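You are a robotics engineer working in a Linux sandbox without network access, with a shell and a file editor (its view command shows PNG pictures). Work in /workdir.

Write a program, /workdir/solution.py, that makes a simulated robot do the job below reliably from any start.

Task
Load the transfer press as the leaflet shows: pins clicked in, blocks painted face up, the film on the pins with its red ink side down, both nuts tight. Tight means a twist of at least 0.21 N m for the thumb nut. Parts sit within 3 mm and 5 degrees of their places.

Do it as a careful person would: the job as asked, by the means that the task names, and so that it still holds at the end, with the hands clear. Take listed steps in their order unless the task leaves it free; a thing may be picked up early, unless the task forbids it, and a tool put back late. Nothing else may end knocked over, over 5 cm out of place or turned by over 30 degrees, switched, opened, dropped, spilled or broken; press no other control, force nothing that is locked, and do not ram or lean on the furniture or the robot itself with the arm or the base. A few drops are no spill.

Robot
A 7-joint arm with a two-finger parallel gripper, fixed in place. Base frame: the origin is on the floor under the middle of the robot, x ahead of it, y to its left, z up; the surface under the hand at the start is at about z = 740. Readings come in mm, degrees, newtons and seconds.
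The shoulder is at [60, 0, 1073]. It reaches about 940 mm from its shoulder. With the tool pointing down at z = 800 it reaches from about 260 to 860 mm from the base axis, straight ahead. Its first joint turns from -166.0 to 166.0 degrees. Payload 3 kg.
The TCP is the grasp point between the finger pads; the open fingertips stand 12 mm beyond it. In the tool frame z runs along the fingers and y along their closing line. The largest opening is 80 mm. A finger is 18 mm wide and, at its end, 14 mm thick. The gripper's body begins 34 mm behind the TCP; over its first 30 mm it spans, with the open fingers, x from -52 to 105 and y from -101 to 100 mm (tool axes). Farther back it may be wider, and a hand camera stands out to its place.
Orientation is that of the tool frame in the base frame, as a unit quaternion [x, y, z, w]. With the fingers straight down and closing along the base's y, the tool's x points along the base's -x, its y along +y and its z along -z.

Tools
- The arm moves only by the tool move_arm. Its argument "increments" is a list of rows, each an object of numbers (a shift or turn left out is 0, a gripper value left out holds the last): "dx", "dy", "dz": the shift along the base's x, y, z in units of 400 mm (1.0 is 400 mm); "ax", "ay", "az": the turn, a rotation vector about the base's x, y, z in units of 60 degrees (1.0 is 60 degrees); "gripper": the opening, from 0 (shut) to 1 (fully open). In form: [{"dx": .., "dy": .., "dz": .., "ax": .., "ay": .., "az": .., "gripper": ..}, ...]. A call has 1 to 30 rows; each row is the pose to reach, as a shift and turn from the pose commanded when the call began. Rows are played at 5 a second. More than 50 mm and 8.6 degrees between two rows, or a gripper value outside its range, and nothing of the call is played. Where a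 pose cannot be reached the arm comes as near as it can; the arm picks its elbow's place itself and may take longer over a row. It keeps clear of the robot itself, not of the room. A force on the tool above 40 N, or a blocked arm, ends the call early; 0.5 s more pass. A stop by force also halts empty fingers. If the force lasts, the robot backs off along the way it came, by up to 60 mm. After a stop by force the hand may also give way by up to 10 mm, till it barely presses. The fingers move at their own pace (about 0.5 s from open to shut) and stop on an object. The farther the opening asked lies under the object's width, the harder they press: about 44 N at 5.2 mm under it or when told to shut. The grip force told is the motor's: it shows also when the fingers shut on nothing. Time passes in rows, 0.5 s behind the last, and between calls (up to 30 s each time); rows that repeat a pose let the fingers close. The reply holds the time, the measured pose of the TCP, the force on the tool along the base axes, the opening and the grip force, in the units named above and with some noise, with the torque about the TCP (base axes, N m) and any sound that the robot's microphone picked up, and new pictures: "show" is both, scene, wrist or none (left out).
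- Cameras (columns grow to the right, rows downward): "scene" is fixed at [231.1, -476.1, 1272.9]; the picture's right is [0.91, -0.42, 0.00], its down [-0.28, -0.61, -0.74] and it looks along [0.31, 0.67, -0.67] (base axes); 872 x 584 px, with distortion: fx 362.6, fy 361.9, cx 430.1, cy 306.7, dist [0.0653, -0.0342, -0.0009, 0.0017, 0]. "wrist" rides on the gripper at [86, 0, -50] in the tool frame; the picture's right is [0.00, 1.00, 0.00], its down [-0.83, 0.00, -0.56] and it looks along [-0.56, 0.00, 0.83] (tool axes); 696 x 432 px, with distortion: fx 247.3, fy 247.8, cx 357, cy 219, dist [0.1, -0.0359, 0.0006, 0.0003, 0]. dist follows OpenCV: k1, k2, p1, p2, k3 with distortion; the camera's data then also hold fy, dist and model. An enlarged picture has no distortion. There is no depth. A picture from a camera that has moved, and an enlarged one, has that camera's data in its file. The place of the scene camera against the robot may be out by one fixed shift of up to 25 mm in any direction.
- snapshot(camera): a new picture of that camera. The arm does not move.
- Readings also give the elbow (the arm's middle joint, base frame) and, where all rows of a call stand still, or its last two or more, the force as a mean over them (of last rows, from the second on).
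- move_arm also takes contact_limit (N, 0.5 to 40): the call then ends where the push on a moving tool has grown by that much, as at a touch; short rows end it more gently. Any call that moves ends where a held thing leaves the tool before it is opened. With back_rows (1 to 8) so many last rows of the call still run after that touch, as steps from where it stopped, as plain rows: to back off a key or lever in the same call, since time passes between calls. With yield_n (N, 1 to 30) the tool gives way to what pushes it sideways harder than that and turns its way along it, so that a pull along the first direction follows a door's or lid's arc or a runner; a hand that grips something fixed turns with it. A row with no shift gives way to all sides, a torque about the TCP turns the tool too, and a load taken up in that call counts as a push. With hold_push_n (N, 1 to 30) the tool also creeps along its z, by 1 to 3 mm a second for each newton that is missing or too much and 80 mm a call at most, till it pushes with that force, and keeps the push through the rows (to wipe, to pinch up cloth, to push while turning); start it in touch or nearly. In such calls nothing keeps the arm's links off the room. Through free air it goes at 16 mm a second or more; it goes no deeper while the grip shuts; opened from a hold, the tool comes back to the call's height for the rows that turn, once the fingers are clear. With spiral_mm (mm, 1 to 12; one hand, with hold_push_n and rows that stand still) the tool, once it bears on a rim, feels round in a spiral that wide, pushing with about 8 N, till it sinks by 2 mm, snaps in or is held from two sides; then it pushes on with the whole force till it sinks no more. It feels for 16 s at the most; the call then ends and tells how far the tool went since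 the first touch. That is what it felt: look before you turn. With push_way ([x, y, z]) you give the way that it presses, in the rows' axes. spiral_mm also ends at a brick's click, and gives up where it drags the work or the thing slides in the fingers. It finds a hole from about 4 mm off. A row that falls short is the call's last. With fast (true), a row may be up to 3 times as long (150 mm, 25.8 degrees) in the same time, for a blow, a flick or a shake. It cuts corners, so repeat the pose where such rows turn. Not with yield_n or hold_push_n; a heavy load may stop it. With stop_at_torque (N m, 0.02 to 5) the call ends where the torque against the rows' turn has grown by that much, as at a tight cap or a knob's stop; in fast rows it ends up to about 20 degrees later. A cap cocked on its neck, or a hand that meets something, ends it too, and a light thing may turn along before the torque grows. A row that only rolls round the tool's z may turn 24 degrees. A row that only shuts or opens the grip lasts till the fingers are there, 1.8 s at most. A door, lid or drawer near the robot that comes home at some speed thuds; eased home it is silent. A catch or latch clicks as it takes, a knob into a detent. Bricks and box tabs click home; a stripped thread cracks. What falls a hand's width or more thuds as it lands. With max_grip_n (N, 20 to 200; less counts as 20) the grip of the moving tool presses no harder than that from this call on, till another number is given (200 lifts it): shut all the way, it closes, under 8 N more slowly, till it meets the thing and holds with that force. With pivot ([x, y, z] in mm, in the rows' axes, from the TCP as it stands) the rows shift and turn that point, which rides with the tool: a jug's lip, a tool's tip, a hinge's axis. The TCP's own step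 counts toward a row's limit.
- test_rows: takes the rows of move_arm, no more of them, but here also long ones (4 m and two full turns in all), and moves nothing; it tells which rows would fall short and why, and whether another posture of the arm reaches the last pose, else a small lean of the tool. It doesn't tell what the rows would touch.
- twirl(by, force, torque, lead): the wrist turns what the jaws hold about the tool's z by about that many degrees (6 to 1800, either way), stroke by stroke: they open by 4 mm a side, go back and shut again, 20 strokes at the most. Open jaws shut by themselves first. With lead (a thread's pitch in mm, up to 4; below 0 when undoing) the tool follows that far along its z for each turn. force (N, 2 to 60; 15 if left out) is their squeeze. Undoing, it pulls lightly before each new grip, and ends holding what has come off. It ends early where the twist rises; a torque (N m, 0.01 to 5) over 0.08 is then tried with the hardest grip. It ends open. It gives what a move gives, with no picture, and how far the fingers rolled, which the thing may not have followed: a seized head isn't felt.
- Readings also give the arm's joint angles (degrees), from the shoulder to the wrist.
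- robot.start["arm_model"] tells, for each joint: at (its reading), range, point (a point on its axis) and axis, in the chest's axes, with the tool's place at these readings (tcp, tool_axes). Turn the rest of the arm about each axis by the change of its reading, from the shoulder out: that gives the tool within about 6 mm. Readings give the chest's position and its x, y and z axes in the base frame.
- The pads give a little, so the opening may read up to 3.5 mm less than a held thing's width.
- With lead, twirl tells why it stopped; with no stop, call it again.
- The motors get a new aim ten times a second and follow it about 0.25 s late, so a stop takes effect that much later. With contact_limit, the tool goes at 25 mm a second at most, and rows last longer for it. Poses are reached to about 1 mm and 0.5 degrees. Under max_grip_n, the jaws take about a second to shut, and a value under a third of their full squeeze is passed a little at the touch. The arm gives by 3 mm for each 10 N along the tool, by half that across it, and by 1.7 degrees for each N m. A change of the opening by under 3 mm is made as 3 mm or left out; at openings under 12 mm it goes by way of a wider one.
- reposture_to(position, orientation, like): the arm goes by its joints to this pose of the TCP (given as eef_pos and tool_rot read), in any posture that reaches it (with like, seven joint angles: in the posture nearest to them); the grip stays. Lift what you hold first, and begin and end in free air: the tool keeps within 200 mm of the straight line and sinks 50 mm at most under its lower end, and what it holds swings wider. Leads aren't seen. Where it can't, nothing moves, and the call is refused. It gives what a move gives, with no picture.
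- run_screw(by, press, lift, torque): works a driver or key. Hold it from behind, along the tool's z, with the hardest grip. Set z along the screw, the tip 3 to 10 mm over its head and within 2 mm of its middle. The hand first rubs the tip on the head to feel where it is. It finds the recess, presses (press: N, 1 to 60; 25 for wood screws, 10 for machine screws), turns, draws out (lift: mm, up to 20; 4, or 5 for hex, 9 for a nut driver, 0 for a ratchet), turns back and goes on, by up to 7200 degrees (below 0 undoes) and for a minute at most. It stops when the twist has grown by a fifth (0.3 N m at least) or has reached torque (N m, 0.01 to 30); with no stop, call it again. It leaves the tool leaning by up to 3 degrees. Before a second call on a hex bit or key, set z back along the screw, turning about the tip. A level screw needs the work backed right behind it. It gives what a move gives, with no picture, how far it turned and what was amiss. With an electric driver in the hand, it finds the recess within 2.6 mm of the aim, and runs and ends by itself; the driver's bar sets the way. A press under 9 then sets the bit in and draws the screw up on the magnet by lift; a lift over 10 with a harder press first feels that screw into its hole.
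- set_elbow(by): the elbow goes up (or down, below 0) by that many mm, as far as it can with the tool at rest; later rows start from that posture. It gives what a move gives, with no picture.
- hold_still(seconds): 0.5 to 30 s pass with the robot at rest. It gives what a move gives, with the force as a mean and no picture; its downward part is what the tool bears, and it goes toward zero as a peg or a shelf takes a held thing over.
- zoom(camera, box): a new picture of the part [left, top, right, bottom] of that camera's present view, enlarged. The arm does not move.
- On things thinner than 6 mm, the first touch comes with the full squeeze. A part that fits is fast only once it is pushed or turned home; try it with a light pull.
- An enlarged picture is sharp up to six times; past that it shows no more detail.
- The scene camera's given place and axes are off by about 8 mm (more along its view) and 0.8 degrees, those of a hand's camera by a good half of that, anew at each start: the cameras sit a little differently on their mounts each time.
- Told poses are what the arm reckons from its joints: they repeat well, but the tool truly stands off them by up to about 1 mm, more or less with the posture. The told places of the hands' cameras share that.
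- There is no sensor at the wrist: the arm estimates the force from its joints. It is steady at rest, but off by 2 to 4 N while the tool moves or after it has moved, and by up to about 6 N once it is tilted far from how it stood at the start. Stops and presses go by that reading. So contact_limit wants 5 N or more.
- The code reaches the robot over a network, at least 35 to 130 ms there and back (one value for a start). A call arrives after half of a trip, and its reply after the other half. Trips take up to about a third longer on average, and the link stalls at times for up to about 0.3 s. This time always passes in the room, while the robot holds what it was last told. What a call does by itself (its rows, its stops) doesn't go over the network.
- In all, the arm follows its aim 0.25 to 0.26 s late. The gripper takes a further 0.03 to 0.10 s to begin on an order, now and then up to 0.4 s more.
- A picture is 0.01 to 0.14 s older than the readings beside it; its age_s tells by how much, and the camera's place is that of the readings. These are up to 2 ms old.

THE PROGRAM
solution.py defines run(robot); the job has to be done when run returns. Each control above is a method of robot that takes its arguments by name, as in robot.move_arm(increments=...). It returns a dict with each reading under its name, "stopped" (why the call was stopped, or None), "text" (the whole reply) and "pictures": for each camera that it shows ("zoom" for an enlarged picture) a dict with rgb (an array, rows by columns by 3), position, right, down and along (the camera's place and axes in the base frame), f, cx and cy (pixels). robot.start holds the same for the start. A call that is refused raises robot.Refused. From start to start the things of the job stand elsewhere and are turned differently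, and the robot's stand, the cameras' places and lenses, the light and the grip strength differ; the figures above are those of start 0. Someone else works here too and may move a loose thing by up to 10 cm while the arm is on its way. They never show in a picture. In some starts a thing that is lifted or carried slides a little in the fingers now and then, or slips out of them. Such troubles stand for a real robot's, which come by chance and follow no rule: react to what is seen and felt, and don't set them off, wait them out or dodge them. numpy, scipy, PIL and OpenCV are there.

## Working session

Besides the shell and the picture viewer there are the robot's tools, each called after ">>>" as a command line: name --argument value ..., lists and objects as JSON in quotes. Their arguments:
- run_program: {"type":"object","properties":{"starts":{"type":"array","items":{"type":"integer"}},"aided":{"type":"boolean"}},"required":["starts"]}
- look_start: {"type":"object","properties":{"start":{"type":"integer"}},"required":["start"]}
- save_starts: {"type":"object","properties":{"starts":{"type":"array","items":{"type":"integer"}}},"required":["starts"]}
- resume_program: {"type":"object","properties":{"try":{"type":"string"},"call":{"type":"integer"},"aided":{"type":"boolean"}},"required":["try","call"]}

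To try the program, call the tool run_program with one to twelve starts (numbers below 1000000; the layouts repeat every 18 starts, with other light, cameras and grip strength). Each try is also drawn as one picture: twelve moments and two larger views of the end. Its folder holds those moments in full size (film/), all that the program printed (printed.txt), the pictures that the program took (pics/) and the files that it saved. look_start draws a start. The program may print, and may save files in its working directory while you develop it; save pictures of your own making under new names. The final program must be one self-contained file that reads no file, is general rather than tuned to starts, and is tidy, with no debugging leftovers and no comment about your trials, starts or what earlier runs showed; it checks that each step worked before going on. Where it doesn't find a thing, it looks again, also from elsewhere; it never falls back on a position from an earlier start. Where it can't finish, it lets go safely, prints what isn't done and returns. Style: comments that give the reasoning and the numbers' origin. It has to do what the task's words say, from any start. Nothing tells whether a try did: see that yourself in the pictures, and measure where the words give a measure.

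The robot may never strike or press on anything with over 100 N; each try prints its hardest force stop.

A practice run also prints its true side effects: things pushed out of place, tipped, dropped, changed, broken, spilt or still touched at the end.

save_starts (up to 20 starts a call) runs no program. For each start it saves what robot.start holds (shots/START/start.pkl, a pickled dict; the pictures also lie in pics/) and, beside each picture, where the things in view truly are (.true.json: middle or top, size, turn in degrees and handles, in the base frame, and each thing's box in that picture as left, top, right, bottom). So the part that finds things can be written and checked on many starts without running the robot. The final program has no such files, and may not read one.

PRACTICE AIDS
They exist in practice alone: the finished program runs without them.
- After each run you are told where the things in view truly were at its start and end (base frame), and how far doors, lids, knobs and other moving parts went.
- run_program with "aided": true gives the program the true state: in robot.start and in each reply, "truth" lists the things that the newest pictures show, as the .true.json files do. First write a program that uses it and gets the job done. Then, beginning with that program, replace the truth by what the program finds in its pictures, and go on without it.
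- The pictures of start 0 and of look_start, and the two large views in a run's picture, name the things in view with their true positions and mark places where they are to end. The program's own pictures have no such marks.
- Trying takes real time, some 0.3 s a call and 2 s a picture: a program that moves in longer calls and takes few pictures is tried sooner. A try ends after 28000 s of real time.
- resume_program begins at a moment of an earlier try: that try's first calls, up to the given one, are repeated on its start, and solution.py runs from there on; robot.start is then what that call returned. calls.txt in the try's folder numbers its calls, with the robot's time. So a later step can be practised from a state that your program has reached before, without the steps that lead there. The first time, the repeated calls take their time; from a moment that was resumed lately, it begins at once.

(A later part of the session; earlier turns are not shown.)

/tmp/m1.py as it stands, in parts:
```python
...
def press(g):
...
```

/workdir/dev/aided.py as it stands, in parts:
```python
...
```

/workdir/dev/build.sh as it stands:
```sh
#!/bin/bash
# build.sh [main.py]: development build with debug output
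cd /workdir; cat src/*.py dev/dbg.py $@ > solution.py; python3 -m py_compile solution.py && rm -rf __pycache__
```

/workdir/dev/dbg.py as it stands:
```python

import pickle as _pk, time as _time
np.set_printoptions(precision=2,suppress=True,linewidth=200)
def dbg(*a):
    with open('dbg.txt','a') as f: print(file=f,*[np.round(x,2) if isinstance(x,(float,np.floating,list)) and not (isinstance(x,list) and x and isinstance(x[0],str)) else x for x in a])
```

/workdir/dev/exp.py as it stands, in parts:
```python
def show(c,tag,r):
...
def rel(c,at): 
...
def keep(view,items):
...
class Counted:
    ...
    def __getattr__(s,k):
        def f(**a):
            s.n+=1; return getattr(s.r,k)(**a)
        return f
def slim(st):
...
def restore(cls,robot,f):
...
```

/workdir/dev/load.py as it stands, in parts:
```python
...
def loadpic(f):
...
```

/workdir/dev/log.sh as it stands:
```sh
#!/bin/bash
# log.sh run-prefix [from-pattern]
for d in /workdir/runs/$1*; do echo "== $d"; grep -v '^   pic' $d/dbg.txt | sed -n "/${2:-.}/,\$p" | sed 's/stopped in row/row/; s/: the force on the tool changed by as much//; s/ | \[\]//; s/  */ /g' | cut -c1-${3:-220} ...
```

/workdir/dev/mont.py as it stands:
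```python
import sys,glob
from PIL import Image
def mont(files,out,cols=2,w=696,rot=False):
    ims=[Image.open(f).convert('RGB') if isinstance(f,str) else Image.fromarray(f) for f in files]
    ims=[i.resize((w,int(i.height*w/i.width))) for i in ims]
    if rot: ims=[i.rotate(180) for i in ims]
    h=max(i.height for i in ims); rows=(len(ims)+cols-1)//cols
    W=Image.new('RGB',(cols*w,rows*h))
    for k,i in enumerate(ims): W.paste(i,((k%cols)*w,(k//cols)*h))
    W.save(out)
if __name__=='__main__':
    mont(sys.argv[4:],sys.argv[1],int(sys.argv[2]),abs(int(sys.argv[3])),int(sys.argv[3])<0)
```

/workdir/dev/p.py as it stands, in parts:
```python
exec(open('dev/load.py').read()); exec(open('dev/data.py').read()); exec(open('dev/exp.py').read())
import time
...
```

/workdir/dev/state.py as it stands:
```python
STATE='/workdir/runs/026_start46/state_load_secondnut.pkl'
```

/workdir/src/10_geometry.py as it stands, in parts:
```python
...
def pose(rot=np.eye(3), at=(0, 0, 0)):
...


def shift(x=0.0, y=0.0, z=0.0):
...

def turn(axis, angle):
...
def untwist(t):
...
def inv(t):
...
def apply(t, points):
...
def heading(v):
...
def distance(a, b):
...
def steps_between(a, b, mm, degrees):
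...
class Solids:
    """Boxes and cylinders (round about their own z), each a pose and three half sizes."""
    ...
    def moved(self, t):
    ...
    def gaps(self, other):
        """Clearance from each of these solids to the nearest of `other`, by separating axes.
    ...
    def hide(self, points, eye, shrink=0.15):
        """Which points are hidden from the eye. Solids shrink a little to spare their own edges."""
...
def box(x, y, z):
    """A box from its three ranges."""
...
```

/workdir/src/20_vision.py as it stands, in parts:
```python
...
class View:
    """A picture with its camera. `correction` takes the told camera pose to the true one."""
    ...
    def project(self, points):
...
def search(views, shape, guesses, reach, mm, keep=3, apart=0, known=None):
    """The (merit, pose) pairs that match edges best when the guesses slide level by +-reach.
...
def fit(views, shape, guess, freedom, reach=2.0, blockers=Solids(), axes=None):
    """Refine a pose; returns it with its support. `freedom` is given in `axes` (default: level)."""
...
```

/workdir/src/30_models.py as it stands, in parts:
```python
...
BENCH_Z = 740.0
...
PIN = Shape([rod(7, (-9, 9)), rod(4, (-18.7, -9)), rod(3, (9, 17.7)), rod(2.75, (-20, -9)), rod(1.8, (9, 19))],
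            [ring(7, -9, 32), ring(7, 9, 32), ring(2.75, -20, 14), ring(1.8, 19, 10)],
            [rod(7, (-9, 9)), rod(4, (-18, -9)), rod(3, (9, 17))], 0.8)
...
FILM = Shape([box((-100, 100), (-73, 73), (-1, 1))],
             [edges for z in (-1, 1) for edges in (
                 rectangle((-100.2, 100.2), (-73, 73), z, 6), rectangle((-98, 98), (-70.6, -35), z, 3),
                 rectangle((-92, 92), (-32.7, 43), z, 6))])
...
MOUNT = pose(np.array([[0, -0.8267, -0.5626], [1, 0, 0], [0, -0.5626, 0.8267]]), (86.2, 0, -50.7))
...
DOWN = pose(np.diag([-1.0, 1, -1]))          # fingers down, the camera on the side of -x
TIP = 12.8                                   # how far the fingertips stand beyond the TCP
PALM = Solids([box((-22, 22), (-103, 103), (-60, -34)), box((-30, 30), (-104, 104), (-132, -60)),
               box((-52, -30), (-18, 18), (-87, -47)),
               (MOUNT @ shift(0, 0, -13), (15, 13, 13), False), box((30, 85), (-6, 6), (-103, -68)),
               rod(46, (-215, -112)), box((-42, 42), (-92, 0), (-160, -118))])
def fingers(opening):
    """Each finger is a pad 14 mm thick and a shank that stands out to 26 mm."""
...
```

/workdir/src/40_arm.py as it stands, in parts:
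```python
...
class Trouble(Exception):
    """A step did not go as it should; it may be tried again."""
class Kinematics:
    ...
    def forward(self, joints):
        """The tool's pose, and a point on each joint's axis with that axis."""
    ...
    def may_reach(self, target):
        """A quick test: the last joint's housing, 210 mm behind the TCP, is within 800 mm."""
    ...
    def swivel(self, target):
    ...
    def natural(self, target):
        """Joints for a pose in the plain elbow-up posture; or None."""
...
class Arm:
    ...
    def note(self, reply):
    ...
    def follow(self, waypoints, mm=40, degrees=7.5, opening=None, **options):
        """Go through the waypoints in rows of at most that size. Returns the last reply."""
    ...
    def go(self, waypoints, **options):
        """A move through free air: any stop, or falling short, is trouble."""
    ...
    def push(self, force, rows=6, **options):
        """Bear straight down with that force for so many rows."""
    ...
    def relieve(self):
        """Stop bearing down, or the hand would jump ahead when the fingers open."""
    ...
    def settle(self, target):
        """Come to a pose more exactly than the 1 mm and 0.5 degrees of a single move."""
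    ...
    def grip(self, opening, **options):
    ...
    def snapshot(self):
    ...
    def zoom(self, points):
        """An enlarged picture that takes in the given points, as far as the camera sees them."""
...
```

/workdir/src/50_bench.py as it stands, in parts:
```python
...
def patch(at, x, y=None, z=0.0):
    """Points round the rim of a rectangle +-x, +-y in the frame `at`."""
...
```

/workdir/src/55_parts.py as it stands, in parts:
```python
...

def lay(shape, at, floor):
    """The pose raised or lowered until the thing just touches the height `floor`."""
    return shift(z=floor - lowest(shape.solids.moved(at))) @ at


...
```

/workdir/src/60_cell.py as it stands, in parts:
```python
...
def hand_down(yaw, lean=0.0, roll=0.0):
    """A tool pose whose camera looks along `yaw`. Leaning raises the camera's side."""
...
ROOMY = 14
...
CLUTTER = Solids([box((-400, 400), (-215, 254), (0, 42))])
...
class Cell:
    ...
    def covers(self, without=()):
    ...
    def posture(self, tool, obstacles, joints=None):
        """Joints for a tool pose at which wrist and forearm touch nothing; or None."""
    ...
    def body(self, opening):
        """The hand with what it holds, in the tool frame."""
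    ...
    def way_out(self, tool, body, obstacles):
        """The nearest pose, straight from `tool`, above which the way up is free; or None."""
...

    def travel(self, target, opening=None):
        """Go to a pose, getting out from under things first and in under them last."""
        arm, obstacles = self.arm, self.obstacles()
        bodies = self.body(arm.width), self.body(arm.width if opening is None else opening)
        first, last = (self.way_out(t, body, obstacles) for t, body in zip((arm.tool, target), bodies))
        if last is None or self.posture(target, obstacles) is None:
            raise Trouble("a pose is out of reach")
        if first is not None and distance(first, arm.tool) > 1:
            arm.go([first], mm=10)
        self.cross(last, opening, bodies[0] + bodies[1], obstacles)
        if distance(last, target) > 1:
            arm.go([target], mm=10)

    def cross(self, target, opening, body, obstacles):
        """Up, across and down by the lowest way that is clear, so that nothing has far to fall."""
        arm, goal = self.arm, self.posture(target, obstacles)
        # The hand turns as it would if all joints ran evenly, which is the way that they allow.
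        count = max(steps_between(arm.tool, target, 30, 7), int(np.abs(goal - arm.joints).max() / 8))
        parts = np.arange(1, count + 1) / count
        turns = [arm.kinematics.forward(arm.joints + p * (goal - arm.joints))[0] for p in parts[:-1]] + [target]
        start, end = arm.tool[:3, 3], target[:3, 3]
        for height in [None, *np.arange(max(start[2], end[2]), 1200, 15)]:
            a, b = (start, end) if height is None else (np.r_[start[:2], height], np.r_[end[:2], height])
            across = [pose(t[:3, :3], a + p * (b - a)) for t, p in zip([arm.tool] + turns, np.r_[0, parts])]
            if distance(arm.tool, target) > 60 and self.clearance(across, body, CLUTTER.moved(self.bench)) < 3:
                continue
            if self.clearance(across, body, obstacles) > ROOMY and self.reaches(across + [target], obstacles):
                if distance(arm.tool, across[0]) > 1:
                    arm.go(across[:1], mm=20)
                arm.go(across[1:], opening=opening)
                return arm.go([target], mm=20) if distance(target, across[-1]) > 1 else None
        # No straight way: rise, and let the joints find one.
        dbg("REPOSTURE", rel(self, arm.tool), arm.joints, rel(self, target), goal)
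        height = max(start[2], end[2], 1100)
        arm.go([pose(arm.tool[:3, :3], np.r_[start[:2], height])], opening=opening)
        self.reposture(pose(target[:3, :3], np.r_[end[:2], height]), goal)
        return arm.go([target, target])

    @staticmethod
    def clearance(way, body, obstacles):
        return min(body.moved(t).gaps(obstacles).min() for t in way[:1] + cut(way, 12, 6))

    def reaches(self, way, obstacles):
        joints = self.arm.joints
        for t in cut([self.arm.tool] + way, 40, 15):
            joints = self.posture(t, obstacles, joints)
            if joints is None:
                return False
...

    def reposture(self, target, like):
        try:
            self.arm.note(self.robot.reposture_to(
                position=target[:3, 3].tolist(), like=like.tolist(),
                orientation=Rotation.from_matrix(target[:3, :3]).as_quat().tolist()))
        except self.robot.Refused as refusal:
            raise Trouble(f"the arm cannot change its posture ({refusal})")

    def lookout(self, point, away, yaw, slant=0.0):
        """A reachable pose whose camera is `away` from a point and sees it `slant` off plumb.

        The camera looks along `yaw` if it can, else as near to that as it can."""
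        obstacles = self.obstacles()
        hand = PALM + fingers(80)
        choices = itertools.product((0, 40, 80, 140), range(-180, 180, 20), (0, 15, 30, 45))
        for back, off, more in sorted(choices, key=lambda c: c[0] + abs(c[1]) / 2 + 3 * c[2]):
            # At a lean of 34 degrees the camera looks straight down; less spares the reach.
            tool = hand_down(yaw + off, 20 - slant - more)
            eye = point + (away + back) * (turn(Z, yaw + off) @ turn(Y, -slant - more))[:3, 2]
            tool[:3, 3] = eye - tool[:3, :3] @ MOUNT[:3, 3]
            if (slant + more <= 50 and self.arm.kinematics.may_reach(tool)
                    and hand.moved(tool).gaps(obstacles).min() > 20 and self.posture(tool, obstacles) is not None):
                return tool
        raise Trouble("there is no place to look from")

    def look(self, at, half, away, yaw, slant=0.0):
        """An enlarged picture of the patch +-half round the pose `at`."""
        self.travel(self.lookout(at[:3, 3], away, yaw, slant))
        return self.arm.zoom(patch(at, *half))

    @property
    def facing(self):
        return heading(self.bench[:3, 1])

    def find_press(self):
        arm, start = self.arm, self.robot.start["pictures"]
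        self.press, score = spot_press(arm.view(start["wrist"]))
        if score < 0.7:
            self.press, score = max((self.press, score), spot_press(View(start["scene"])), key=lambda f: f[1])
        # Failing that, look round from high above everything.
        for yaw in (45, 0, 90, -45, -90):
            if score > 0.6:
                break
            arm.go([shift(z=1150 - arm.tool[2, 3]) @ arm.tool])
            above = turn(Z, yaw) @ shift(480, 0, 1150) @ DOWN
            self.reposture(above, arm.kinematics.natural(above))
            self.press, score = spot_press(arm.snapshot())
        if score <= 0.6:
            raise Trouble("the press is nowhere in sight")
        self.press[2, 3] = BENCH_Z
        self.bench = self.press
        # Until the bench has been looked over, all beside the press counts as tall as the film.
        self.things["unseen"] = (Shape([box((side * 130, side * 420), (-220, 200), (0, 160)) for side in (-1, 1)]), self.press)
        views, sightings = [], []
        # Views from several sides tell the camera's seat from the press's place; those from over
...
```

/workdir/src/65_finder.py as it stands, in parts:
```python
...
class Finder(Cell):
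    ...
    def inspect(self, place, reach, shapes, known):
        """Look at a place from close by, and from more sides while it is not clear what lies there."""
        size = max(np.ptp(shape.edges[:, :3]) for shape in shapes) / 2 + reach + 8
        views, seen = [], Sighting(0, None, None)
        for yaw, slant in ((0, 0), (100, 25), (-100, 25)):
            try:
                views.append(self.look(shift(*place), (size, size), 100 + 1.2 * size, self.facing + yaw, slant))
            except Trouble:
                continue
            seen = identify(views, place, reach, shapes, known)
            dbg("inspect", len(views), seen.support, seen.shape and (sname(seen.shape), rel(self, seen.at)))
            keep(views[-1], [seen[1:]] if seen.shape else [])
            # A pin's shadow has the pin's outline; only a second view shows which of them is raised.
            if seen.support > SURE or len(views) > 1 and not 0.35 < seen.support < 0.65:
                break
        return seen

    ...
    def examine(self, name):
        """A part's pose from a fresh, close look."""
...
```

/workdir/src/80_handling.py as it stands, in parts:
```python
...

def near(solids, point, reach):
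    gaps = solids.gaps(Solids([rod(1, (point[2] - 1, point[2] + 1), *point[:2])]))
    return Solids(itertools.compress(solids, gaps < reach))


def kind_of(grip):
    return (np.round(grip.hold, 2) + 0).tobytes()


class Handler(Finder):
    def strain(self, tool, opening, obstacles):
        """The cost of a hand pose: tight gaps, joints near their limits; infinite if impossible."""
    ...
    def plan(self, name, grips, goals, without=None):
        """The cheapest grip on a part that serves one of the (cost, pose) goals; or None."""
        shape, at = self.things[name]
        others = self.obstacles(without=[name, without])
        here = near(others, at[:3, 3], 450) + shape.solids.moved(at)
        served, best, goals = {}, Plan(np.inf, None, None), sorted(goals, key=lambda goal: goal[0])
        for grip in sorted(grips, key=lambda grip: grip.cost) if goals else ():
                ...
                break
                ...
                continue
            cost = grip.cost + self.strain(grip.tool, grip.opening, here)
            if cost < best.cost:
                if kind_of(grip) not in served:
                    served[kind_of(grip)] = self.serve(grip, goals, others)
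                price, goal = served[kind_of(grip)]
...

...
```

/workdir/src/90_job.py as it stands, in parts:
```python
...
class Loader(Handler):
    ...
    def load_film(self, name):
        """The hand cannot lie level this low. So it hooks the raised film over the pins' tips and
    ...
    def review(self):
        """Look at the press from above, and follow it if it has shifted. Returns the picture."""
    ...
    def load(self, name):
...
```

```bash
cd /workdir; cp -r src /tmp/src_029; python3 - <<'E'
import re
p='src/60_cell.py'; s=open(p).read()
a=s.index('    def travel('); b=s.index('    @staticmethod\n    def clearance')
s=s[:a]+'''    def travel(self, target, opening=None):
        """Go to a pose, getting out from under things first and in under them last."""
        arm, obstacles = self.arm, self.obstacles()
        bodies = self.body(arm.width), self.body(arm.width if opening is None else opening)
        first, last = (self.way_out(t, body, obstacles) for t, body in zip((arm.tool, target), bodies))
        if last is None or None in (self.posture(target, obstacles) is None or 0, ) or self.posture(last, obstacles) is None:
            raise Trouble("a pose is out of reach")
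        # The arm lets its elbow sink sideways over time, but the plans reckon with it up.
        if abs(arm.joints[2]) > 25:
            arm.note(self.robot.set_elbow(by=200))
            dbg("elbow", arm.joints)
        if first is not None and distance(first, arm.tool) > 1:
            arm.go([first], mm=10)
        way = opening, bodies[0] + bodies[1], obstacles
        if not self.cross(last, *way):
            dbg("HUB", rel(self, arm.tool), arm.joints, rel(self, target))
            if not self.cross(self.hub(arm.joints[6]), *way):
                arm.follow([shift(z=max(0, BENCH_Z + 230 - arm.tool[2, 3])) @ arm.tool], mm=20, opening=opening)
            self.reposture(self.hub(self.posture(last, obstacles)[6]))
            if not self.cross(last, *way):
                raise Trouble("there is no free way to a pose")
        if distance(last, target) > 1:
            arm.go([target], mm=10)

    def hub(self, roll):
        """A pose high over the press's front, where the arm has room to unwind its last joint to `roll`."""
        place = shift(*apply(self.bench, (0, -90, 330)))
        kinematics = self.arm.kinematics
        return place @ hand_down(kinematics.swivel(place) - np.clip(roll, *kinematics.range[6] + (25, -25)))

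    def cross(self, target, opening, body, obstacles):
        """Up, across and down by the lowest way that is clear, so that nothing has far to fall.
        Returns whether there is one."""
        arm, goal = self.arm, self.arm.kinematics.natural(target)
        if goal is None:
            return False
        # The hand turns as it would if all joints ran evenly, which is the way that they allow.
        count = max(steps_between(arm.tool, target, 30, 7), int(np.abs(goal - arm.joints).max() / 8))
        parts = np.arange(1, count + 1) / count
        turns = [arm.kinematics.forward(arm.joints + p * (goal - arm.joints))[0] for p in parts[:-1]] + [target]
        start, end = arm.tool[:3, 3], target[:3, 3]
        for height in [None, *np.arange(max(start[2], end[2]), 1200, 15)]:
            a, b = (start, end) if height is None else (np.r_[start[:2], height], np.r_[end[:2], height])
            across = [pose(t[:3, :3], a + p * (b - a)) for t, p in zip([arm.tool] + turns, np.r_[0, parts])]
            if distance(arm.tool, target) > 60 and self.clearance(across, body, CLUTTER.moved(self.bench)) < 3:
                continue
            if self.clearance(across, body, obstacles) > ROOMY and self.reaches(across + [target], obstacles):
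                if distance(arm.tool, across[0]) > 1:
                    arm.go(across[:1], mm=20)
                arm.go(across[1:], opening=opening)
                if distance(target, across[-1]) > 1:
                    arm.go([target], mm=20)
                return True
        return False

'''+s[b:]
s=s.replace('''if last is None or None in (self.posture(target, obstacles) is None or 0, ) or self.posture(last, obstacles) is None:''','''if last is None or self.posture(target, obstacles) is None:''')
s=s.replace('''    def reposture(self, target, like):
        try:
            self.arm.note(self.robot.reposture_to(
                position=target[:3, 3].tolist(), like=like.tolist(),
''','''    def reposture(self, target):
        like = self.arm.kinematics.natural(target)
        try:
            self.arm.note(self.robot.reposture_to(
                position=target[:3, 3].tolist(), like=(self.arm.joints if like is None else like).tolist(),
''')
s=s.replace('''            above = turn(Z, yaw) @ shift(480, 0, 1150) @ DOWN
            self.reposture(above, arm.kinematics.natural(above))
''','''            self.reposture(turn(Z, yaw) @ shift(480, 0, 1150) @ DOWN)
''')
a=s.index('    def lookout('); b=s.index('    @property\n    def facing')
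s=s[:a]+'''    def lookout(self, point, away, yaw, slant=0.0, covers=Solids()):
        """A reachable pose whose camera is `away` from a point and sees it `slant` off plumb.

        The camera looks along `yaw` if it can and `covers` hide nothing, else as near to that as it can."""
        obstacles, hand, choices = self.obstacles(), PALM + fingers(80), []
        marks = patch(shift(*point), 10)
        for back, off, more in itertools.product((0, 40, 80, 140), range(-180, 180, 20), (0, 15, 30, 45)):
            if slant + more <= 50:
                # At a lean of 34 degrees the camera looks straight down; less spares the reach.
                tool = hand_down(yaw + off, 20 - slant - more)
                eye = point + (away + back) * (turn(Z, yaw + off) @ turn(Y, -slant - more))[:3, 2]
                tool[:3, 3] = eye - tool[:3, :3] @ MOUNT[:3, 3]
                choices.append((back + abs(off) / 2 + 3 * more + 400 * covers.hide(marks, eye).mean(), tool))
        for _, tool in sorted(choices, key=lambda choice: choice[0]):
            if (self.arm.kinematics.may_reach(tool) and hand.moved(tool).gaps(obstacles).min() > 20
                    and self.posture(tool, obstacles) is not None and self.way_out(tool, hand, obstacles) is not None):
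                return tool
        raise Trouble("there is no place to look from")

    def look(self, at, half, *viewpoint):
        """An enlarged picture of the patch +-half round the pose `at`."""
        self.travel(self.lookout(at[:3, 3], *viewpoint))
        return self.arm.zoom(patch(at, *half))

'''+s[b:]
open(p,'w').write(s)

p='src/65_finder.py'; s=open(p).read()
s=s.replace('''                views.append(self.look(shift(*place), (size, size), 100 + 1.2 * size, self.facing + yaw, slant))
''','''                views.append(self.look(shift(*place), (size, size), 100 + 1.2 * size, self.facing + yaw, slant,
                                       near(known, place, 200)))
''')
open(p,'w').write(s)

p='src/80_handling.py'; s=open(p).read()
n=s[s.index('def near('):s.index('def kind_of')]
s=s.replace(n,'')
s=s.replace('''        here = near(others, at[:3, 3], 450) + shape.solids.moved(at)
''','''        here, beside = near(others, at[:3, 3], 450) + shape.solids.moved(at), near(others, at[:3, 3], 110)
''')
s=s.replace('''            cost = grip.cost + self.strain(grip.tool, grip.opening, here)
            if cost < best.cost:
''','''            cost = grip.cost + self.strain(grip.tool, grip.opening, here)
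            # Nothing else may lie between the fingers.
            if cost < best.cost and jaws(grip.opening).moved(grip.tool).gaps(beside).min() > 0.5:
''')
open(p,'w').write(s)
p='src/55_parts.py'; s=open(p).read()
s=s.replace('def lay(shape',n+'def lay(shape')
open(p,'w').write(s)
p='src/30_models.py'; s=open(p).read()
s+='''

def jaws(opening):
    """The room that the pads sweep as they shut."""
    return Solids([box((-9, 9), (-opening / 2, opening / 2), (-10, TIP))])
'''
open(p,'w').write(s)

p='dev/exp.py'; s=open(p).read()
s=s.replace('''            s.n+=1; return getattr(s.r,k)(**a)
''','''            s.n+=1; r=getattr(s.r,k)(**a)
            if r.get('stopped') and 'changed by as much' not in r['stopped']: dbg('STOP call',s.n,k,r['stopped'][:70],'tcp',np.array(r['eef_pos']),'J',np.array(r['joint angles']).round(),'F',r['force'])
            return r
''')
s+='''
def true(c,name=None,cam='wrist'):
    r=c.robot.snapshot(camera=cam); o=[]
    for t in r.get('truth',[]):
        if name is None or name in t['name']: o.append((t['name'],apply(inv(c.bench),t['centre']).round(1).tolist(),round((t['yaw']-heading(c.bench[:3,0])+180)%360-180,1)))
    return o
'''
open(p,'w').write(s)
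E
cat > dev/main_r.py <<'E'
def dragx(c,tool,target,force,opening=80):
    arm=c.arm
    c.travel(shift(z=25)@tool,opening); arm.settle(shift(z=8)@tool)
    dbg('left',c.lower(tool,4,5,1))
    show(c,'push',arm.push(force,3))
    tgt=shift(z=arm.tool[2,3]-target[2,3])@target
    show(c,'drag',arm.follow([tgt,tgt,tgt],mm=2,degrees=1,hold_push_n=force,push_way=[0,0,-1]))
    arm.relieve(); arm.go([shift(z=25)@arm.tool],mm=5)
def seefilm(c):
    view=c.review(); nominal=c.press@shift(0,-16,59); known=c.obstacles(without=['film'])
    G=[nominal@shift(0,-30,0)@turn(X,t)@shift(0,30,0)@turn(Z,a) for t in (0,6) for a in range(-15,16,2)]
    fits=[fit([view],FILM,g,(3,3,2,2,2,2),3,known) for _,g in search([view],FILM,G,35,1.0,4)]
    at,score=max(fits,key=lambda f:f[1]); keep(view,[(FILM,at)])
    dbg('film',score,untwist(inv(nominal)@at),true(c,'mounted')); c.things['film']=(FILM,at); return at,nominal
def run(robot):
    global T0; T0=_time.time()
    c=restore(Loader,robot,STATE)
    # scene pictures for offline work
    sc=View(c.robot.snapshot(camera='scene')['pictures']['scene']); uv=sc.project(patch(c.press,190,130,60)); bx=[int(v) for v in (*uv.min(0),*uv.max(0))]
    c.examine('film'); c.robot.zoom(camera='scene',box=bx)
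    off=c.press@shift(7,9,0)@turn(Z,3)@inv(c.press); P=c.press; c.press=off@P
    lower=c.lower
    def low(*a):
        if c.held and c.held.name=='film': c.robot.zoom(camera='scene',box=bx)
        return lower(*a)
    c.lower=low; c.load_film('film'); c.press=P; c.placed.add('film')
    for force in (5,8,8):
        at,nominal=seefilm(c)
        tool=c.press@shift(0,-36,60+TIP)@hand_down(90,10); tool[2,3]+=1.4
        planar=lambda t: shift(*t[:2,3],0)@turn(Z,heading(t[:3,0]))
        move=planar(nominal)@inv(planar(at))
        dragx(c,inv(move)@tool,tool,force)
    seefilm(c)
E
echo "STATE='/workdir/runs/029_start70/state_load_blueblock.pkl'" > dev/state.py; dev/build.sh dev/exp.py dev/aided.py dev/state.py dev/main_r.py
```

```text
(no output)
```

>>> resume_program --try "029_start70" --call 349 --aided true

```text
start 70: the program crashed; ended at 698 s after 47 calls; force stops 0; side effects: none; picture: runs/031_start70/film.png
truly, at the start (base frame, mm): white painting block middle [370.0, 350.0, 749.0], turned -59.0 degrees; yellow painting block middle [436.0, 256.0, 749.0], turned 165.0 degrees; blue painting block middle [287.0, 383.0, 749.0], turned -21.0 degrees; pressure collar middle [137.0, 586.0, 761.0], turned -167.0 degrees; pressure collar middle [107.0, 508.0, 745.0], turned 90.0 degrees; mounted film middle [252.0, 662.0, 823.0], turned -43.0 degrees; press platen middle [665.0, 266.0, 761.0], turned 29.0 degrees; register pin middle [61.0, 551.0, 747.0], turned 158.0 degrees; thumb nut middle [108.0, 677.0, 748.0], turned -44.0 degrees; register pin middle [240.0, 450.0, 747.0], turned 28.0 degrees; thumb nut middle [218.0, 484.0, 752.0], turned -126.0 degrees
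truly, at the end (base frame, mm): white painting block middle [373.0, 508.0, 789.0], turned 135.0 degrees; yellow painting block middle [419.0, 462.0, 789.0], turned 135.0 degrees; blue painting block middle [466.0, 416.0, 789.0], turned -45.0 degrees; pressure collar middle [137.0, 586.0, 761.0], turned -167.0 degrees; pressure collar middle [107.0, 508.0, 745.0], turned 90.0 degrees; mounted film middle [426.0, 465.0, 804.0], turned -45.0 degrees; press platen middle [665.0, 266.0, 761.0], turned 29.0 degrees; register pin middle [494.0, 466.0, 789.0], turned -135.0 degrees; thumb nut middle [108.0, 677.0, 748.0], turned -44.0 degrees; register pin middle [423.0, 536.0, 789.0], turned -123.0 degrees; thumb nut middle [218.0, 484.0, 752.0], turned -126.0 degrees; leaflet middle [546.0, 588.0, 873.0], turned -45.0 degrees; transfer press middle [427.0, 470.0, 789.0], turned -45.0 degrees; film holder middle [251.0, 660.0, 756.0], turned -43.0 degrees; fittings board middle [172.0, 568.0, 748.0], turned -45.0 degrees
truly, parts that move: brown mailer left inner wall turns from 90 (shut) to 0 (open) degrees: -0 at the start, -0 to -0 on the way, -0 at the end; brown mailer left wall top turns from 90 (shut) to 0 (open) degrees: -0 at the start, -0 to -0 on the way, -0 at the end; brown mailer left outer wall turns from 90 (shut) to 0 (open) degrees: -0 at the start, -0 to -0 on the way, -0 at the end; brown mailer left back ear turns from 90 (shut) to 0 (open) degrees: 0 at the start, 0 to 0 on the way, 0 at the end; brown mailer left lid wing turns from 90 (shut) to 0 (open) degrees: 0 at the start, 0 to 0 on the way, 0 at the end; brown mailer left front ear turns from 90 (shut) to 0 (open) degrees: -0 at the start, -0 to -0 on the way, -0 at the end
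Traceback (most recent call last):
  File "solution.py", line 2096, in run
    at,nominal=seefilm(c)
               ~~~~~~~^^^
  File "solution.py", line 2082, in seefilm
    dbg('film',score,untwist(inv(nominal)@at),true(c,'mounted')); c.things['film']=(FILM,at); return at,nominal
    ~~~^^^^^^^^^^^^^^^^^^^^^^^^^^^^^^^^^^^^^^^^^^^^^^^^^^^^^^^^^
  File "solution.py", line 2017, in dbg
    with open('dbg.txt','a') as f: print(file=f,*[np.round(x,2) if isinstance(x,(float,np.floating,list)) and not (isinstance(x,list) and x and isinstance(x[0],str)) else x for x in a])
                                                  ~~~~~~~~^^^^^
ValueError: setting an array element with a sequence. The requested array has an inhomogeneous shape after 2 dimensions. The detected shape was (1, 3) + inhomogeneous part.
```

```bash
cd /workdir; sed -i 's/    return o$/    return str(o)/' dev/exp.py; dev/build.sh dev/exp.py dev/aided.py dev/state.py dev/main_r.py; ls runs/031_start70/pics | grep png; python3 dev/mont.py /tmp/m.png 3 560 $(ls runs/031_start70/pics/*zoom.png | tail -4) runs/031_start70/pics/*scene.png runs/031_start70/h02.jpg
```

```text
390_zoom.png
392_scene.png
395_zoom.png
396_zoom.png
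400_zoom.png
405_zoom.png
423_zoom.png
437_zoom.png
438_wrist.png
```

View /tmp/m.png

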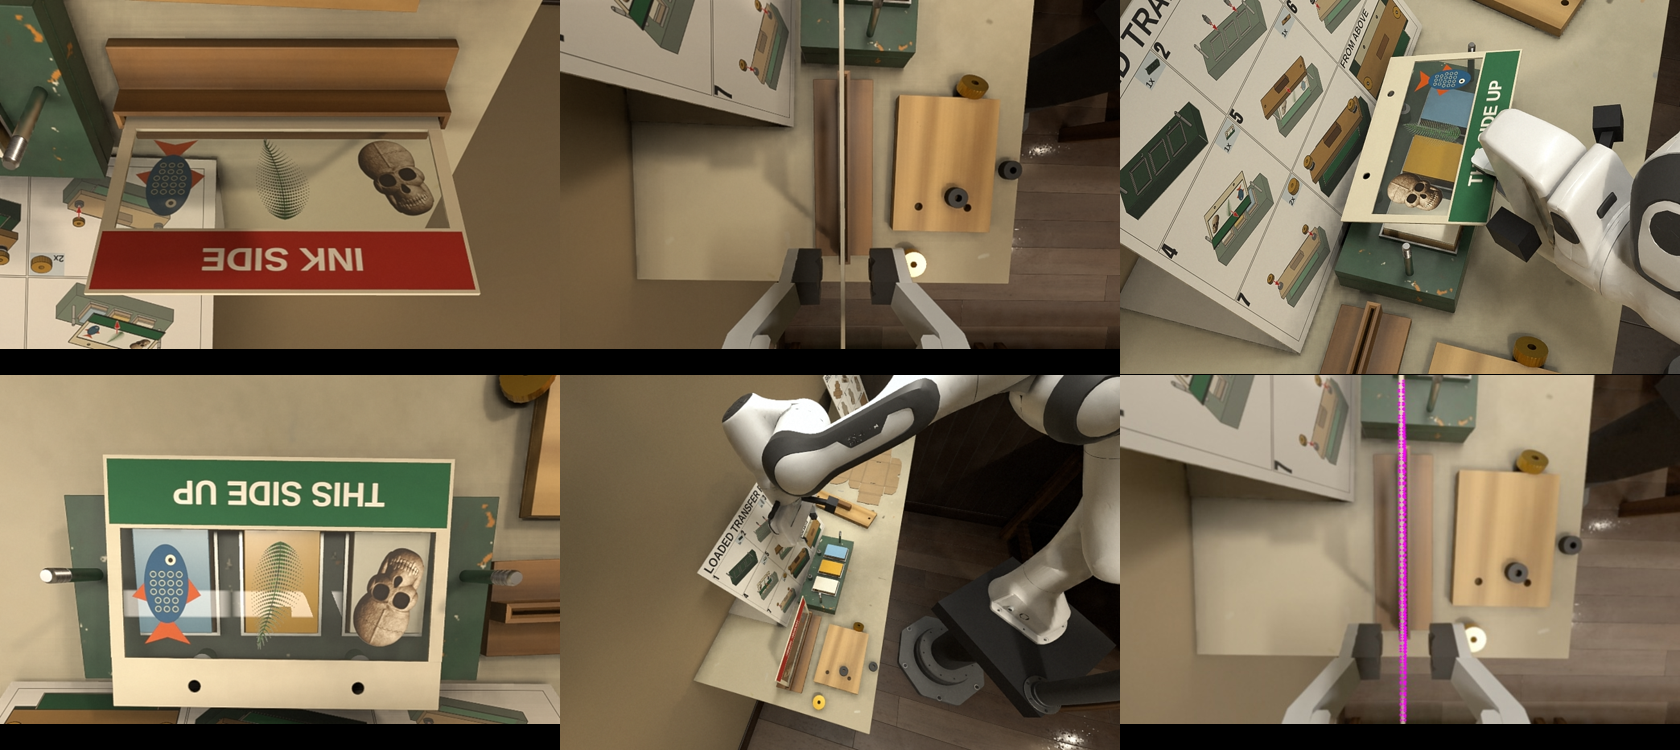

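>>> resume_program --try "029_start70" --call 349 --aided true

```text
start 70: the program ran to its end; ended at 750 s after 90 calls; force stops 0; side effects: none; picture: runs/032_start70/film.png
truly, at the start (base frame, mm): white painting block middle [370.0, 350.0, 749.0], turned -59.0 degrees; yellow painting block middle [436.0, 256.0, 749.0], turned 165.0 degrees; blue painting block middle [287.0, 383.0, 749.0], turned -21.0 degrees; pressure collar middle [137.0, 586.0, 761.0], turned -167.0 degrees; pressure collar middle [107.0, 508.0, 745.0], turned 90.0 degrees; mounted film middle [252.0, 662.0, 823.0], turned -43.0 degrees; press platen middle [665.0, 266.0, 761.0], turned 29.0 degrees; register pin middle [61.0, 551.0, 747.0], turned 158.0 degrees; thumb nut middle [108.0, 677.0, 748.0], turned -44.0 degrees; register pin middle [240.0, 450.0, 747.0], turned 28.0 degrees; thumb nut middle [218.0, 484.0, 752.0], turned -126.0 degrees
truly, at the end (base frame, mm): white painting block middle [373.0, 508.0, 789.0], turned 135.0 degrees; yellow painting block middle [419.0, 462.0, 789.0], turned 135.0 degrees; blue painting block middle [466.0, 416.0, 789.0], turned -45.0 degrees; pressure collar middle [137.0, 586.0, 761.0], turned -167.0 degrees; pressure collar middle [107.0, 508.0, 745.0], turned 90.0 degrees; mounted film middle [416.0, 458.0, 799.0], turned -45.0 degrees; press platen middle [665.0, 266.0, 761.0], turned 29.0 degrees; register pin middle [494.0, 466.0, 789.0], turned -135.0 degrees; thumb nut middle [108.0, 677.0, 748.0], turned -44.0 degrees; register pin middle [423.0, 536.0, 789.0], turned -123.0 degrees; thumb nut middle [218.0, 484.0, 752.0], turned -126.0 degrees; leaflet middle [546.0, 588.0, 873.0], turned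 -45.0 degrees; transfer press middle [427.0, 470.0, 789.0], turned -45.0 degrees; film holder middle [250.0, 659.0, 756.0], turned -42.0 degrees; fittings board middle [172.0, 568.0, 748.0], turned -45.0 degrees
truly, parts that move: brown mailer left inner wall turns from 90 (shut) to 0 (open) degrees: -0 at the start, -0 to -0 on the way, -0 at the end
```

```bash
cd /workdir; dev/log.sh 032 'film plan' 200
```

```text
== /workdir/runs/032_start70
film plan [ -0. -13.06 84.54 -0. 0. 0.31 0.95] [-40. -72.98 104.01 -28.77 0.5 0.82 -0.27]
elbow [ 72.8 54.9 18.1 58. -36.1 91.8 -45.8]
 lower t676 tcp [-41.57 -73.4 103.8 ] F [-1.7 -3.2 1.5] w 1.6 g 23.1 stop 
left 0.0
review 0.88 [-0.37 -0.08 0.04 0.01]
film 0.98 [-0.42 9.76 4.8 6.11 0.17 -0.46] [('mounted film', [0.6, -6.1, 64.0], np.float64(-0.1))]
 lower t705 tcp [ -1.12 -25.87 76.7 ] F [0.2 0.1 1.3] w 79.7 g 0.0 stop row 8 a
left 2.5
 push t706 tcp [ -1.12 -25.87 76.5 ] F [-1.1 -1.1 5.3] w 79.7 g 0.1 stop 
 drag t708 tcp [ -0.01 -35.91 75. ] F [0.9 0.4 3.6] w 79.7 g 0.2 stop 
review 0.9 [-0.44 0.02 0.04 0.01]
film 0.98 [ 0.6 0.44 0.47 -0.05 0.07 0.06] [('mounted film', [1.3, -15.3, 59.0], np.float64(-0.1))]
 lower t723 tcp [ 0.77 -35.42 73.4 ] F [ 1. -1.5 0.3] w 79.7 g 0.0 stop row 12 
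left -0.8
 push t724 tcp [ 0.7 -35.06 73.2 ] F [-0.7 -3.7 8.5] w 79.7 g 0.1 stop 
 drag t725 tcp [ 0.56 -34.92 73.4 ] F [ 1.8 -1.6 7. ] w 79.6 g 0.0 stop 
review 0.91 [-0.12 -0.1 0.08 0.02]
film 0.98 [ 0.34 -0.64 0.53 -0.13 0.2 0.14] [('mounted film', [0.6, -16.0, 59.0], np.float64(-0.1))]
 lower t740 tcp [ 0.41 -36.48 73.5 ] F [-1.1 0.4 1.3] w 79.7 g 0.1 stop row 13 
left -0.7
 push t742 tcp [ 0.34 -36.26 73.3 ] F [-2.6 -1.6 7.4] w 79.7 g 0.1 stop 
 drag t743 tcp [ 0.34 -35.7 73.3 ] F [-0.8 -1.5 7.7] w 79.7 g 0.1 stop 
review 0.9 [-0.12 -0.05 0.1 0.02]
film 0.98 [ 0.18 0.18 0.6 -0.1 0.06 -0.19] [('mounted film', [0.6, -16.0, 59.0], np.float64(-0.1))]
```

```bash
cd /workdir; cat > dev/main_r.py <<'E'
def run(robot):
    global T0; T0=_time.time()
    c=restore(Loader,robot,STATE); arm=c.arm; del c.things['second pin']
    arm.grip(80); arm.go([shift(z=60)@arm.tool],mm=10)
    for x,yaw,slant in ((0,0,0),(0,180,10),(70,180,10),(70,90,10),(70,-90,25)):
        try:
            v=c.look(c.press@shift(x,68,10),(150,50),220,c.facing+yaw,slant); dbg('look',x,yaw,slant,apply(inv(c.press),v.eye))
        except Trouble as t: dbg(str(t))
    dbg(true(c,'pin'))
    O=c.obstacles()
    for lean in (0,10,17):
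        tool=c.press@shift(0,72,43)@hand_down(-90,lean); dbg(lean,c.strain(tool,80,O),c.strain(c.press@shift(0,72,43)@hand_down(90,lean),80,O))
    tool=c.press@shift(0,72,43)@hand_down(90,0)
    tool=min((c.press@shift(0,72,43)@hand_down(y,l) for y in (90,-90) for l in (0,10,17)),key=lambda t:c.strain(t,80,O))
    c.travel(shift(z=30)@tool,80); dbg('left',c.lower(tool,0,6,2))
    for k in range(5):
        show(c,'pull',arm.follow([shift(*-5*c.press[:3,1])@arm.tool],mm=1.5))
    arm.go([shift(*4*c.press[:3,1])@arm.tool],mm=2); arm.go([shift(z=40)@arm.tool],mm=8)
    c.press=c.press@shift(y=-21); c.things['first pin']=(PIN,shift(*-21*c.press[:3,1])@c.things['first pin'][1])
    c.review(); dbg(true(c,'press'),true(c,'pin'))
    v=c.look(c.bench@shift(70,60,10),(100,50),220,c.facing+180,10); dbg(apply(inv(c.press),v.eye))
    # drag a collar with one finger
    at=c.examine('first collar'); dbg(true(c,'collar')); O=c.obstacles()
    ways=[(at@shift(),y,s) for y in range(0,360,15) for s in (1,-1)]
    tool=min((shift(*at[:3,3]+(0,0,5+TIP+1.5))@hand_down(y)@shift(y=s*47) for _,y,s in ways),key=lambda t:c.strain(t,80,O)+c.strain(shift(*15*c.bench[:3,1])@t,80,O))
    c.travel(shift(z=25)@tool,80); dbg('left',c.lower(tool,4,5,1)); show(c,'push',arm.push(5,3))
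    tgt=shift(*15*c.bench[:3,1])@arm.tool
    show(c,'drag',arm.follow([tgt,tgt,tgt],mm=2,degrees=1,hold_push_n=5,push_way=[0,0,-1])); arm.relieve(); arm.go([shift(z=60)@arm.tool],mm=5); dbg(true(c,'collar'))
E
echo "STATE='/workdir/runs/029_start67/state_load_firstpin.pkl'" > dev/state.py; dev/build.sh dev/exp.py dev/aided.py dev/state.py dev/main_r.py
```

```text
(no output)
```

>>> resume_program --try "029_start67" --call 233 --aided true

```text
start 67: the program ran to its end; ended at 533 s after 60 calls; force stops 0; side effects: none; picture: runs/033_start67/film.png
truly, at the start (base frame, mm): white painting block middle [325.0, 504.0, 749.0], turned -28.0 degrees; yellow painting block middle [431.0, 508.0, 749.0], turned -125.0 degrees; blue painting block middle [250.0, 500.0, 749.0], turned 0.0 degrees; pressure collar middle [186.0, 518.0, 745.0], turned -99.0 degrees; pressure collar middle [87.0, 437.0, 745.0], turned 91.0 degrees; mounted film middle [61.0, 653.0, 823.0], turned 2.0 degrees; press platen middle [643.0, 632.0, 761.0], turned 82.0 degrees; register pin middle [53.0, 449.0, 747.0], turned 0.0 degrees; thumb nut middle [26.0, 741.0, 748.0], turned -111.0 degrees; register pin middle [-42.0, 493.0, 747.0], turned 79.0 degrees; thumb nut middle [198.0, 469.0, 748.0], turned 72.0 degrees
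truly, at the end (base frame, mm): white painting block middle [325.0, 504.0, 749.0], turned -28.0 degrees; yellow painting block middle [431.0, 508.0, 749.0], turned -125.0 degrees; blue painting block middle [250.0, 500.0, 749.0], turned 0.0 degrees; pressure collar middle [186.0, 530.0, 745.0], turned -100.0 degrees; pressure collar middle [79.0, 430.0, 745.0], turned 109.0 degrees; mounted film middle [61.0, 653.0, 823.0], turned 2.0 degrees; press platen middle [643.0, 632.0, 761.0], turned 82.0 degrees; register pin middle [269.0, 673.0, 791.0], turned -78.0 degrees; thumb nut middle [26.0, 741.0, 748.0], turned -111.0 degrees; register pin middle [405.0, 700.0, 747.0], turned -90.0 degrees; thumb nut middle [198.0, 469.0, 748.0], turned 72.0 degrees; fittings board middle [70.0, 523.0, 748.0], turned 0.0 degrees; film holder middle [62.0, 650.0, 756.0], turned 2.0 degrees; transfer press middle [319.0, 630.0, 789.0], turned 1.0 degrees; leaflet middle [320.0, 803.0, 873.0], turned 0.0 degrees
truly, parts that move: brown mailer left inner wall turns from 90 (shut) to 0 (open) degrees: -0 at the start, -0 to -0 on the way, -0 at the end; brown mailer left wall top turns from 90 (shut) to 0 (open) degrees: -0 at the start, -0 to -0 on the way, -0 at the end; brown mailer left outer wall turns from 90 (shut) to 0 (open) degrees: -0 at the start, -0 to -0 on the way, -0 at the end; brown mailer left back ear turns from 90 (shut) to 0 (open) degrees: 0 at the start, 0 to 0 on the way, 0 at the end; brown mailer left lid wing turns from 90 (shut) to 0 (open) degrees: 0 at the start, 0 to 0 on the way, 0 at the end; brown mailer left front ear turns from 90 (shut) to 0 (open) degrees: -0 at the start, -0 to -0 on the way, -0 at the end
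```

```bash
cd /workdir; dev/log.sh 033 . 250; python3 dev/mont.py /tmp/m.png 3 560 $(ls runs/033*/pics/*zoom.png | tail -9 | head -8)
```

```text
== /workdir/runs/033_start67
elbow [ 46.1 33. 16.2 99.8 31.2 32.4 -18.7]
look 0 0 0 [ -2.45 16.13 218.8 ]
look 0 180 10 [ 1.86 101.3 222.37]
elbow [ 50.6 37. 20. 96. -11.6 40.2 -195.7]
look 70 180 10 [ 71.54 101.59 222.39]
look 70 90 10 [102.9 77.13 223.46]
look 70 -90 25 [-12.76 39.59 207.01]
[('register pin', [-49.7, 44.7, 48.0], np.float64(-83.0)), ('register pin', [85.3, 66.7, 9.0], np.float64(-79.0))]
0 inf inf
10 inf inf
17 inf inf
elbow [ 79.2 51.8 -20.8 67.8 14.4 59.6 39.4]
 lower t483 tcp [ 0.86 73.41 48.8 ] F [-1.2 0.7 0.1] w 80.0 g 0.1 stop row 15 
left 5.8
 pull t484 tcp [-0.04 68.41 49.5 ] F [-2.2 2.6 0.5] w 80.0 g 0.0 stop 
 pull t486 tcp [-0.04 68.31 49.6 ] F [ 0.9 17.4 -3.6] w 80.0 g 0.1 stop 
 pull t487 tcp [ 0.56 58.81 51.6 ] F [-4. 3.9 1.8] w 80.0 g 0.1 stop 
 pull t488 tcp [ 0.36 55.61 52.1 ] F [-1.8 10.1 2.4] w 79.6 g 0.0 stop 
 pull t490 tcp [ 0.26 53.01 52.8 ] F [-0.2 18.2 1.5] w 79.6 g 0.0 stop 
review 0.32 [-0.68 5.62 -0.09 0.71]
[('pressure collar', [-133.7, -115.3, 5.0], np.float64(-99.0)), ('pressure collar', [-240.7, -203.3, 5.0], np.float64(109.0)), ('press platen', [323.3, -1.2, 21.0], np.float64(82.0)), ('transfer press', [-0.7, -3.3, 49.0], np.float64(1.0))] [('regist
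[ 71.44 114.9 222.27]
elbow [ 47.5 40.7 18.4 89.2 -10. 43.3 -202.4]
inspect 1 0.81 ('COLLAR', array([-133.45, -94.76, 5.05, -1.5 , 0. , 0. , 1. ]))
[('pressure collar', [-133.7, -115.3, 5.0], np.float64(-99.0)), ('pressure collar', [-240.7, -203.3, 5.0], np.float64(109.0))]
 lower t525 tcp [-145.61 -140.31 21.4 ] F [0.4 1.8 2.7] w 80.0 g 0.0 stop 
left -2.95
 push t526 tcp [-145.51 -140.21 21.3 ] F [-0.3 0.7 4.8] w 79.8 g 0.1 stop 
 drag t528 tcp [-145.22 -125.51 21.5 ] F [-3.2 -2.8 4.6] w 79.8 g 0.0 stop 
[('pressure collar', [-133.7, -103.3, 5.0], np.float64(-100.0)), ('pressure collar', [-240.7, -203.3, 5.0], np.float64(109.0))]
```

View /tmp/m.png

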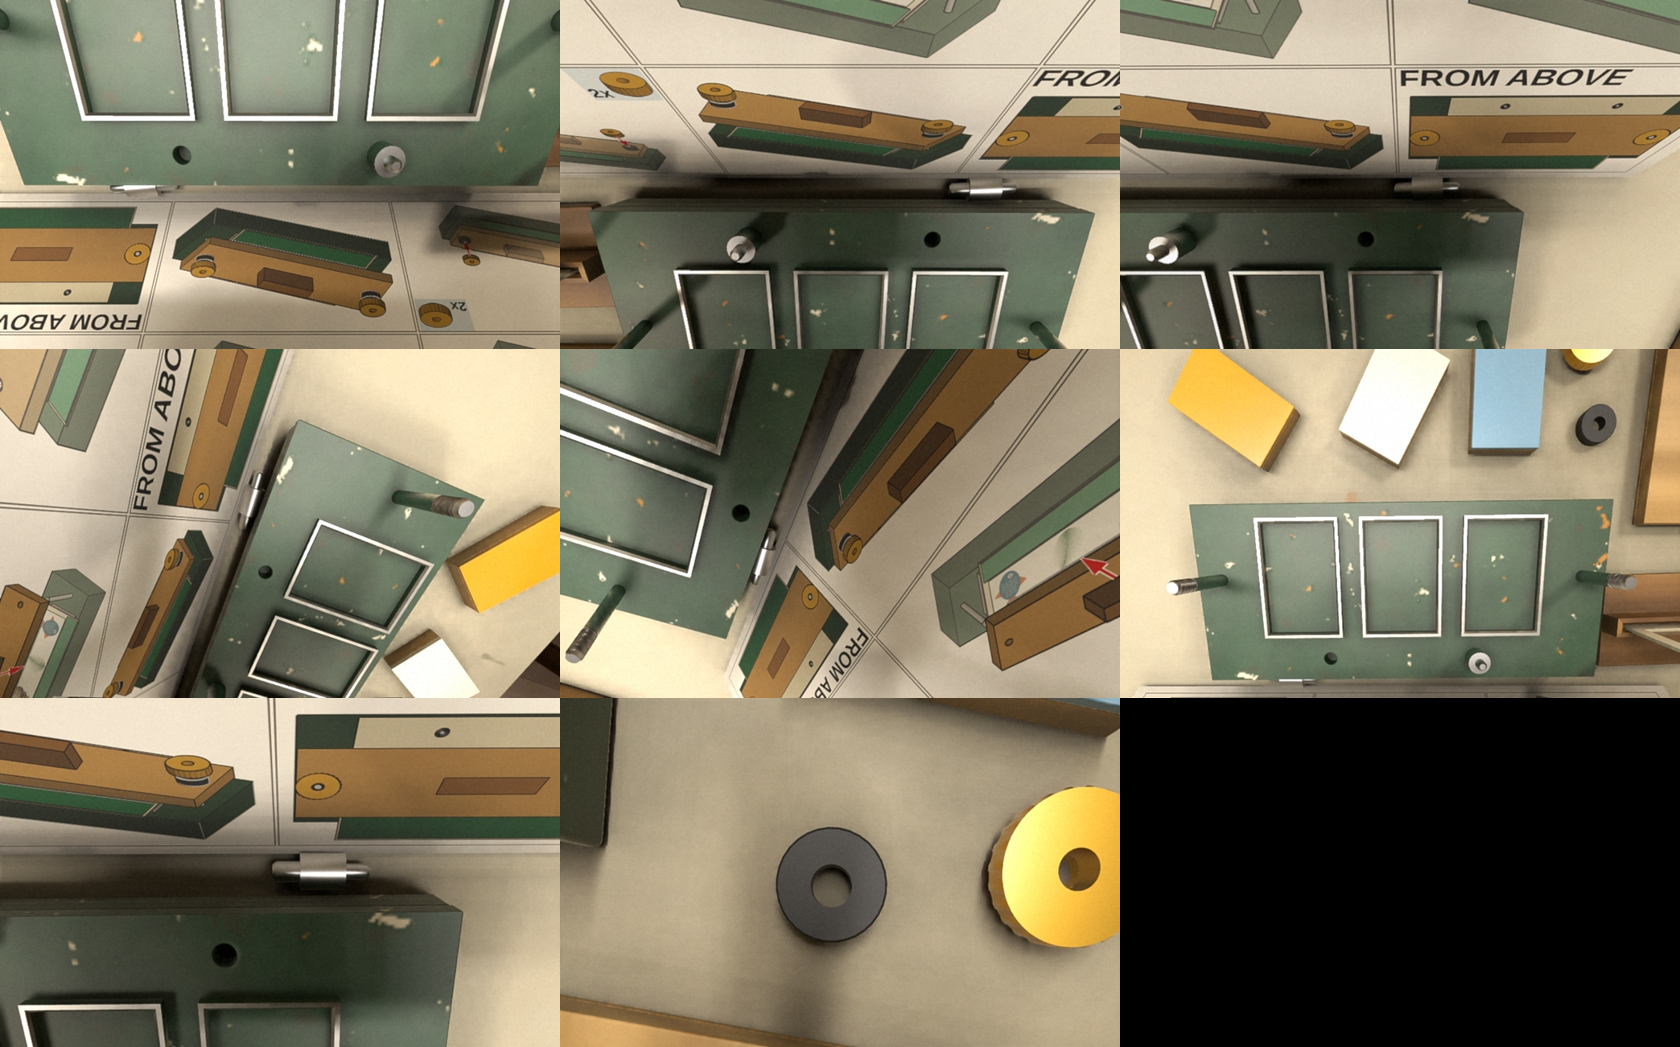

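```bash
cd /workdir
cat > /tmp/t.py <<'E'
exec(open('dev/load.py').read()); exec(open('dev/exp.py').read())
import time
d=pickle.load(open('runs/029_start70/state_load_blueblock.pkl','rb')); P=d['press']
v=View(loadpic('runs/031_start70/pics/400_zoom.png')) if 0 else None
import json
for f in sorted(glob.glob('runs/032_start70/pics/*zoom.png'))[:7]:
    j=json.load(open(f[:-4]+'.json')); print(f[-12:],np.round(j['position']),j['f'],[k for k in j if k not in('position','right','down','along','f','cx','cy')])
E
python3 /tmp/t.py
```

```text
391_zoom.png [ 416.  459. 1048.] 494.1 ['age_s']
396_zoom.png [ 121.  519. 1008.] 551.5 ['age_s']
397_zoom.png [  66.  641. 1433.] 1162.5 ['age_s']
401_zoom.png [ 121.  519. 1006.] 549.7 ['age_s']
406_zoom.png [ 262.  660. 1002.] 262.0 ['age_s']
424_zoom.png [  66.  641. 1433.] 1162.5 ['age_s']
438_zoom.png [ 416.  459. 1048.] 495.4 ['age_s']
```

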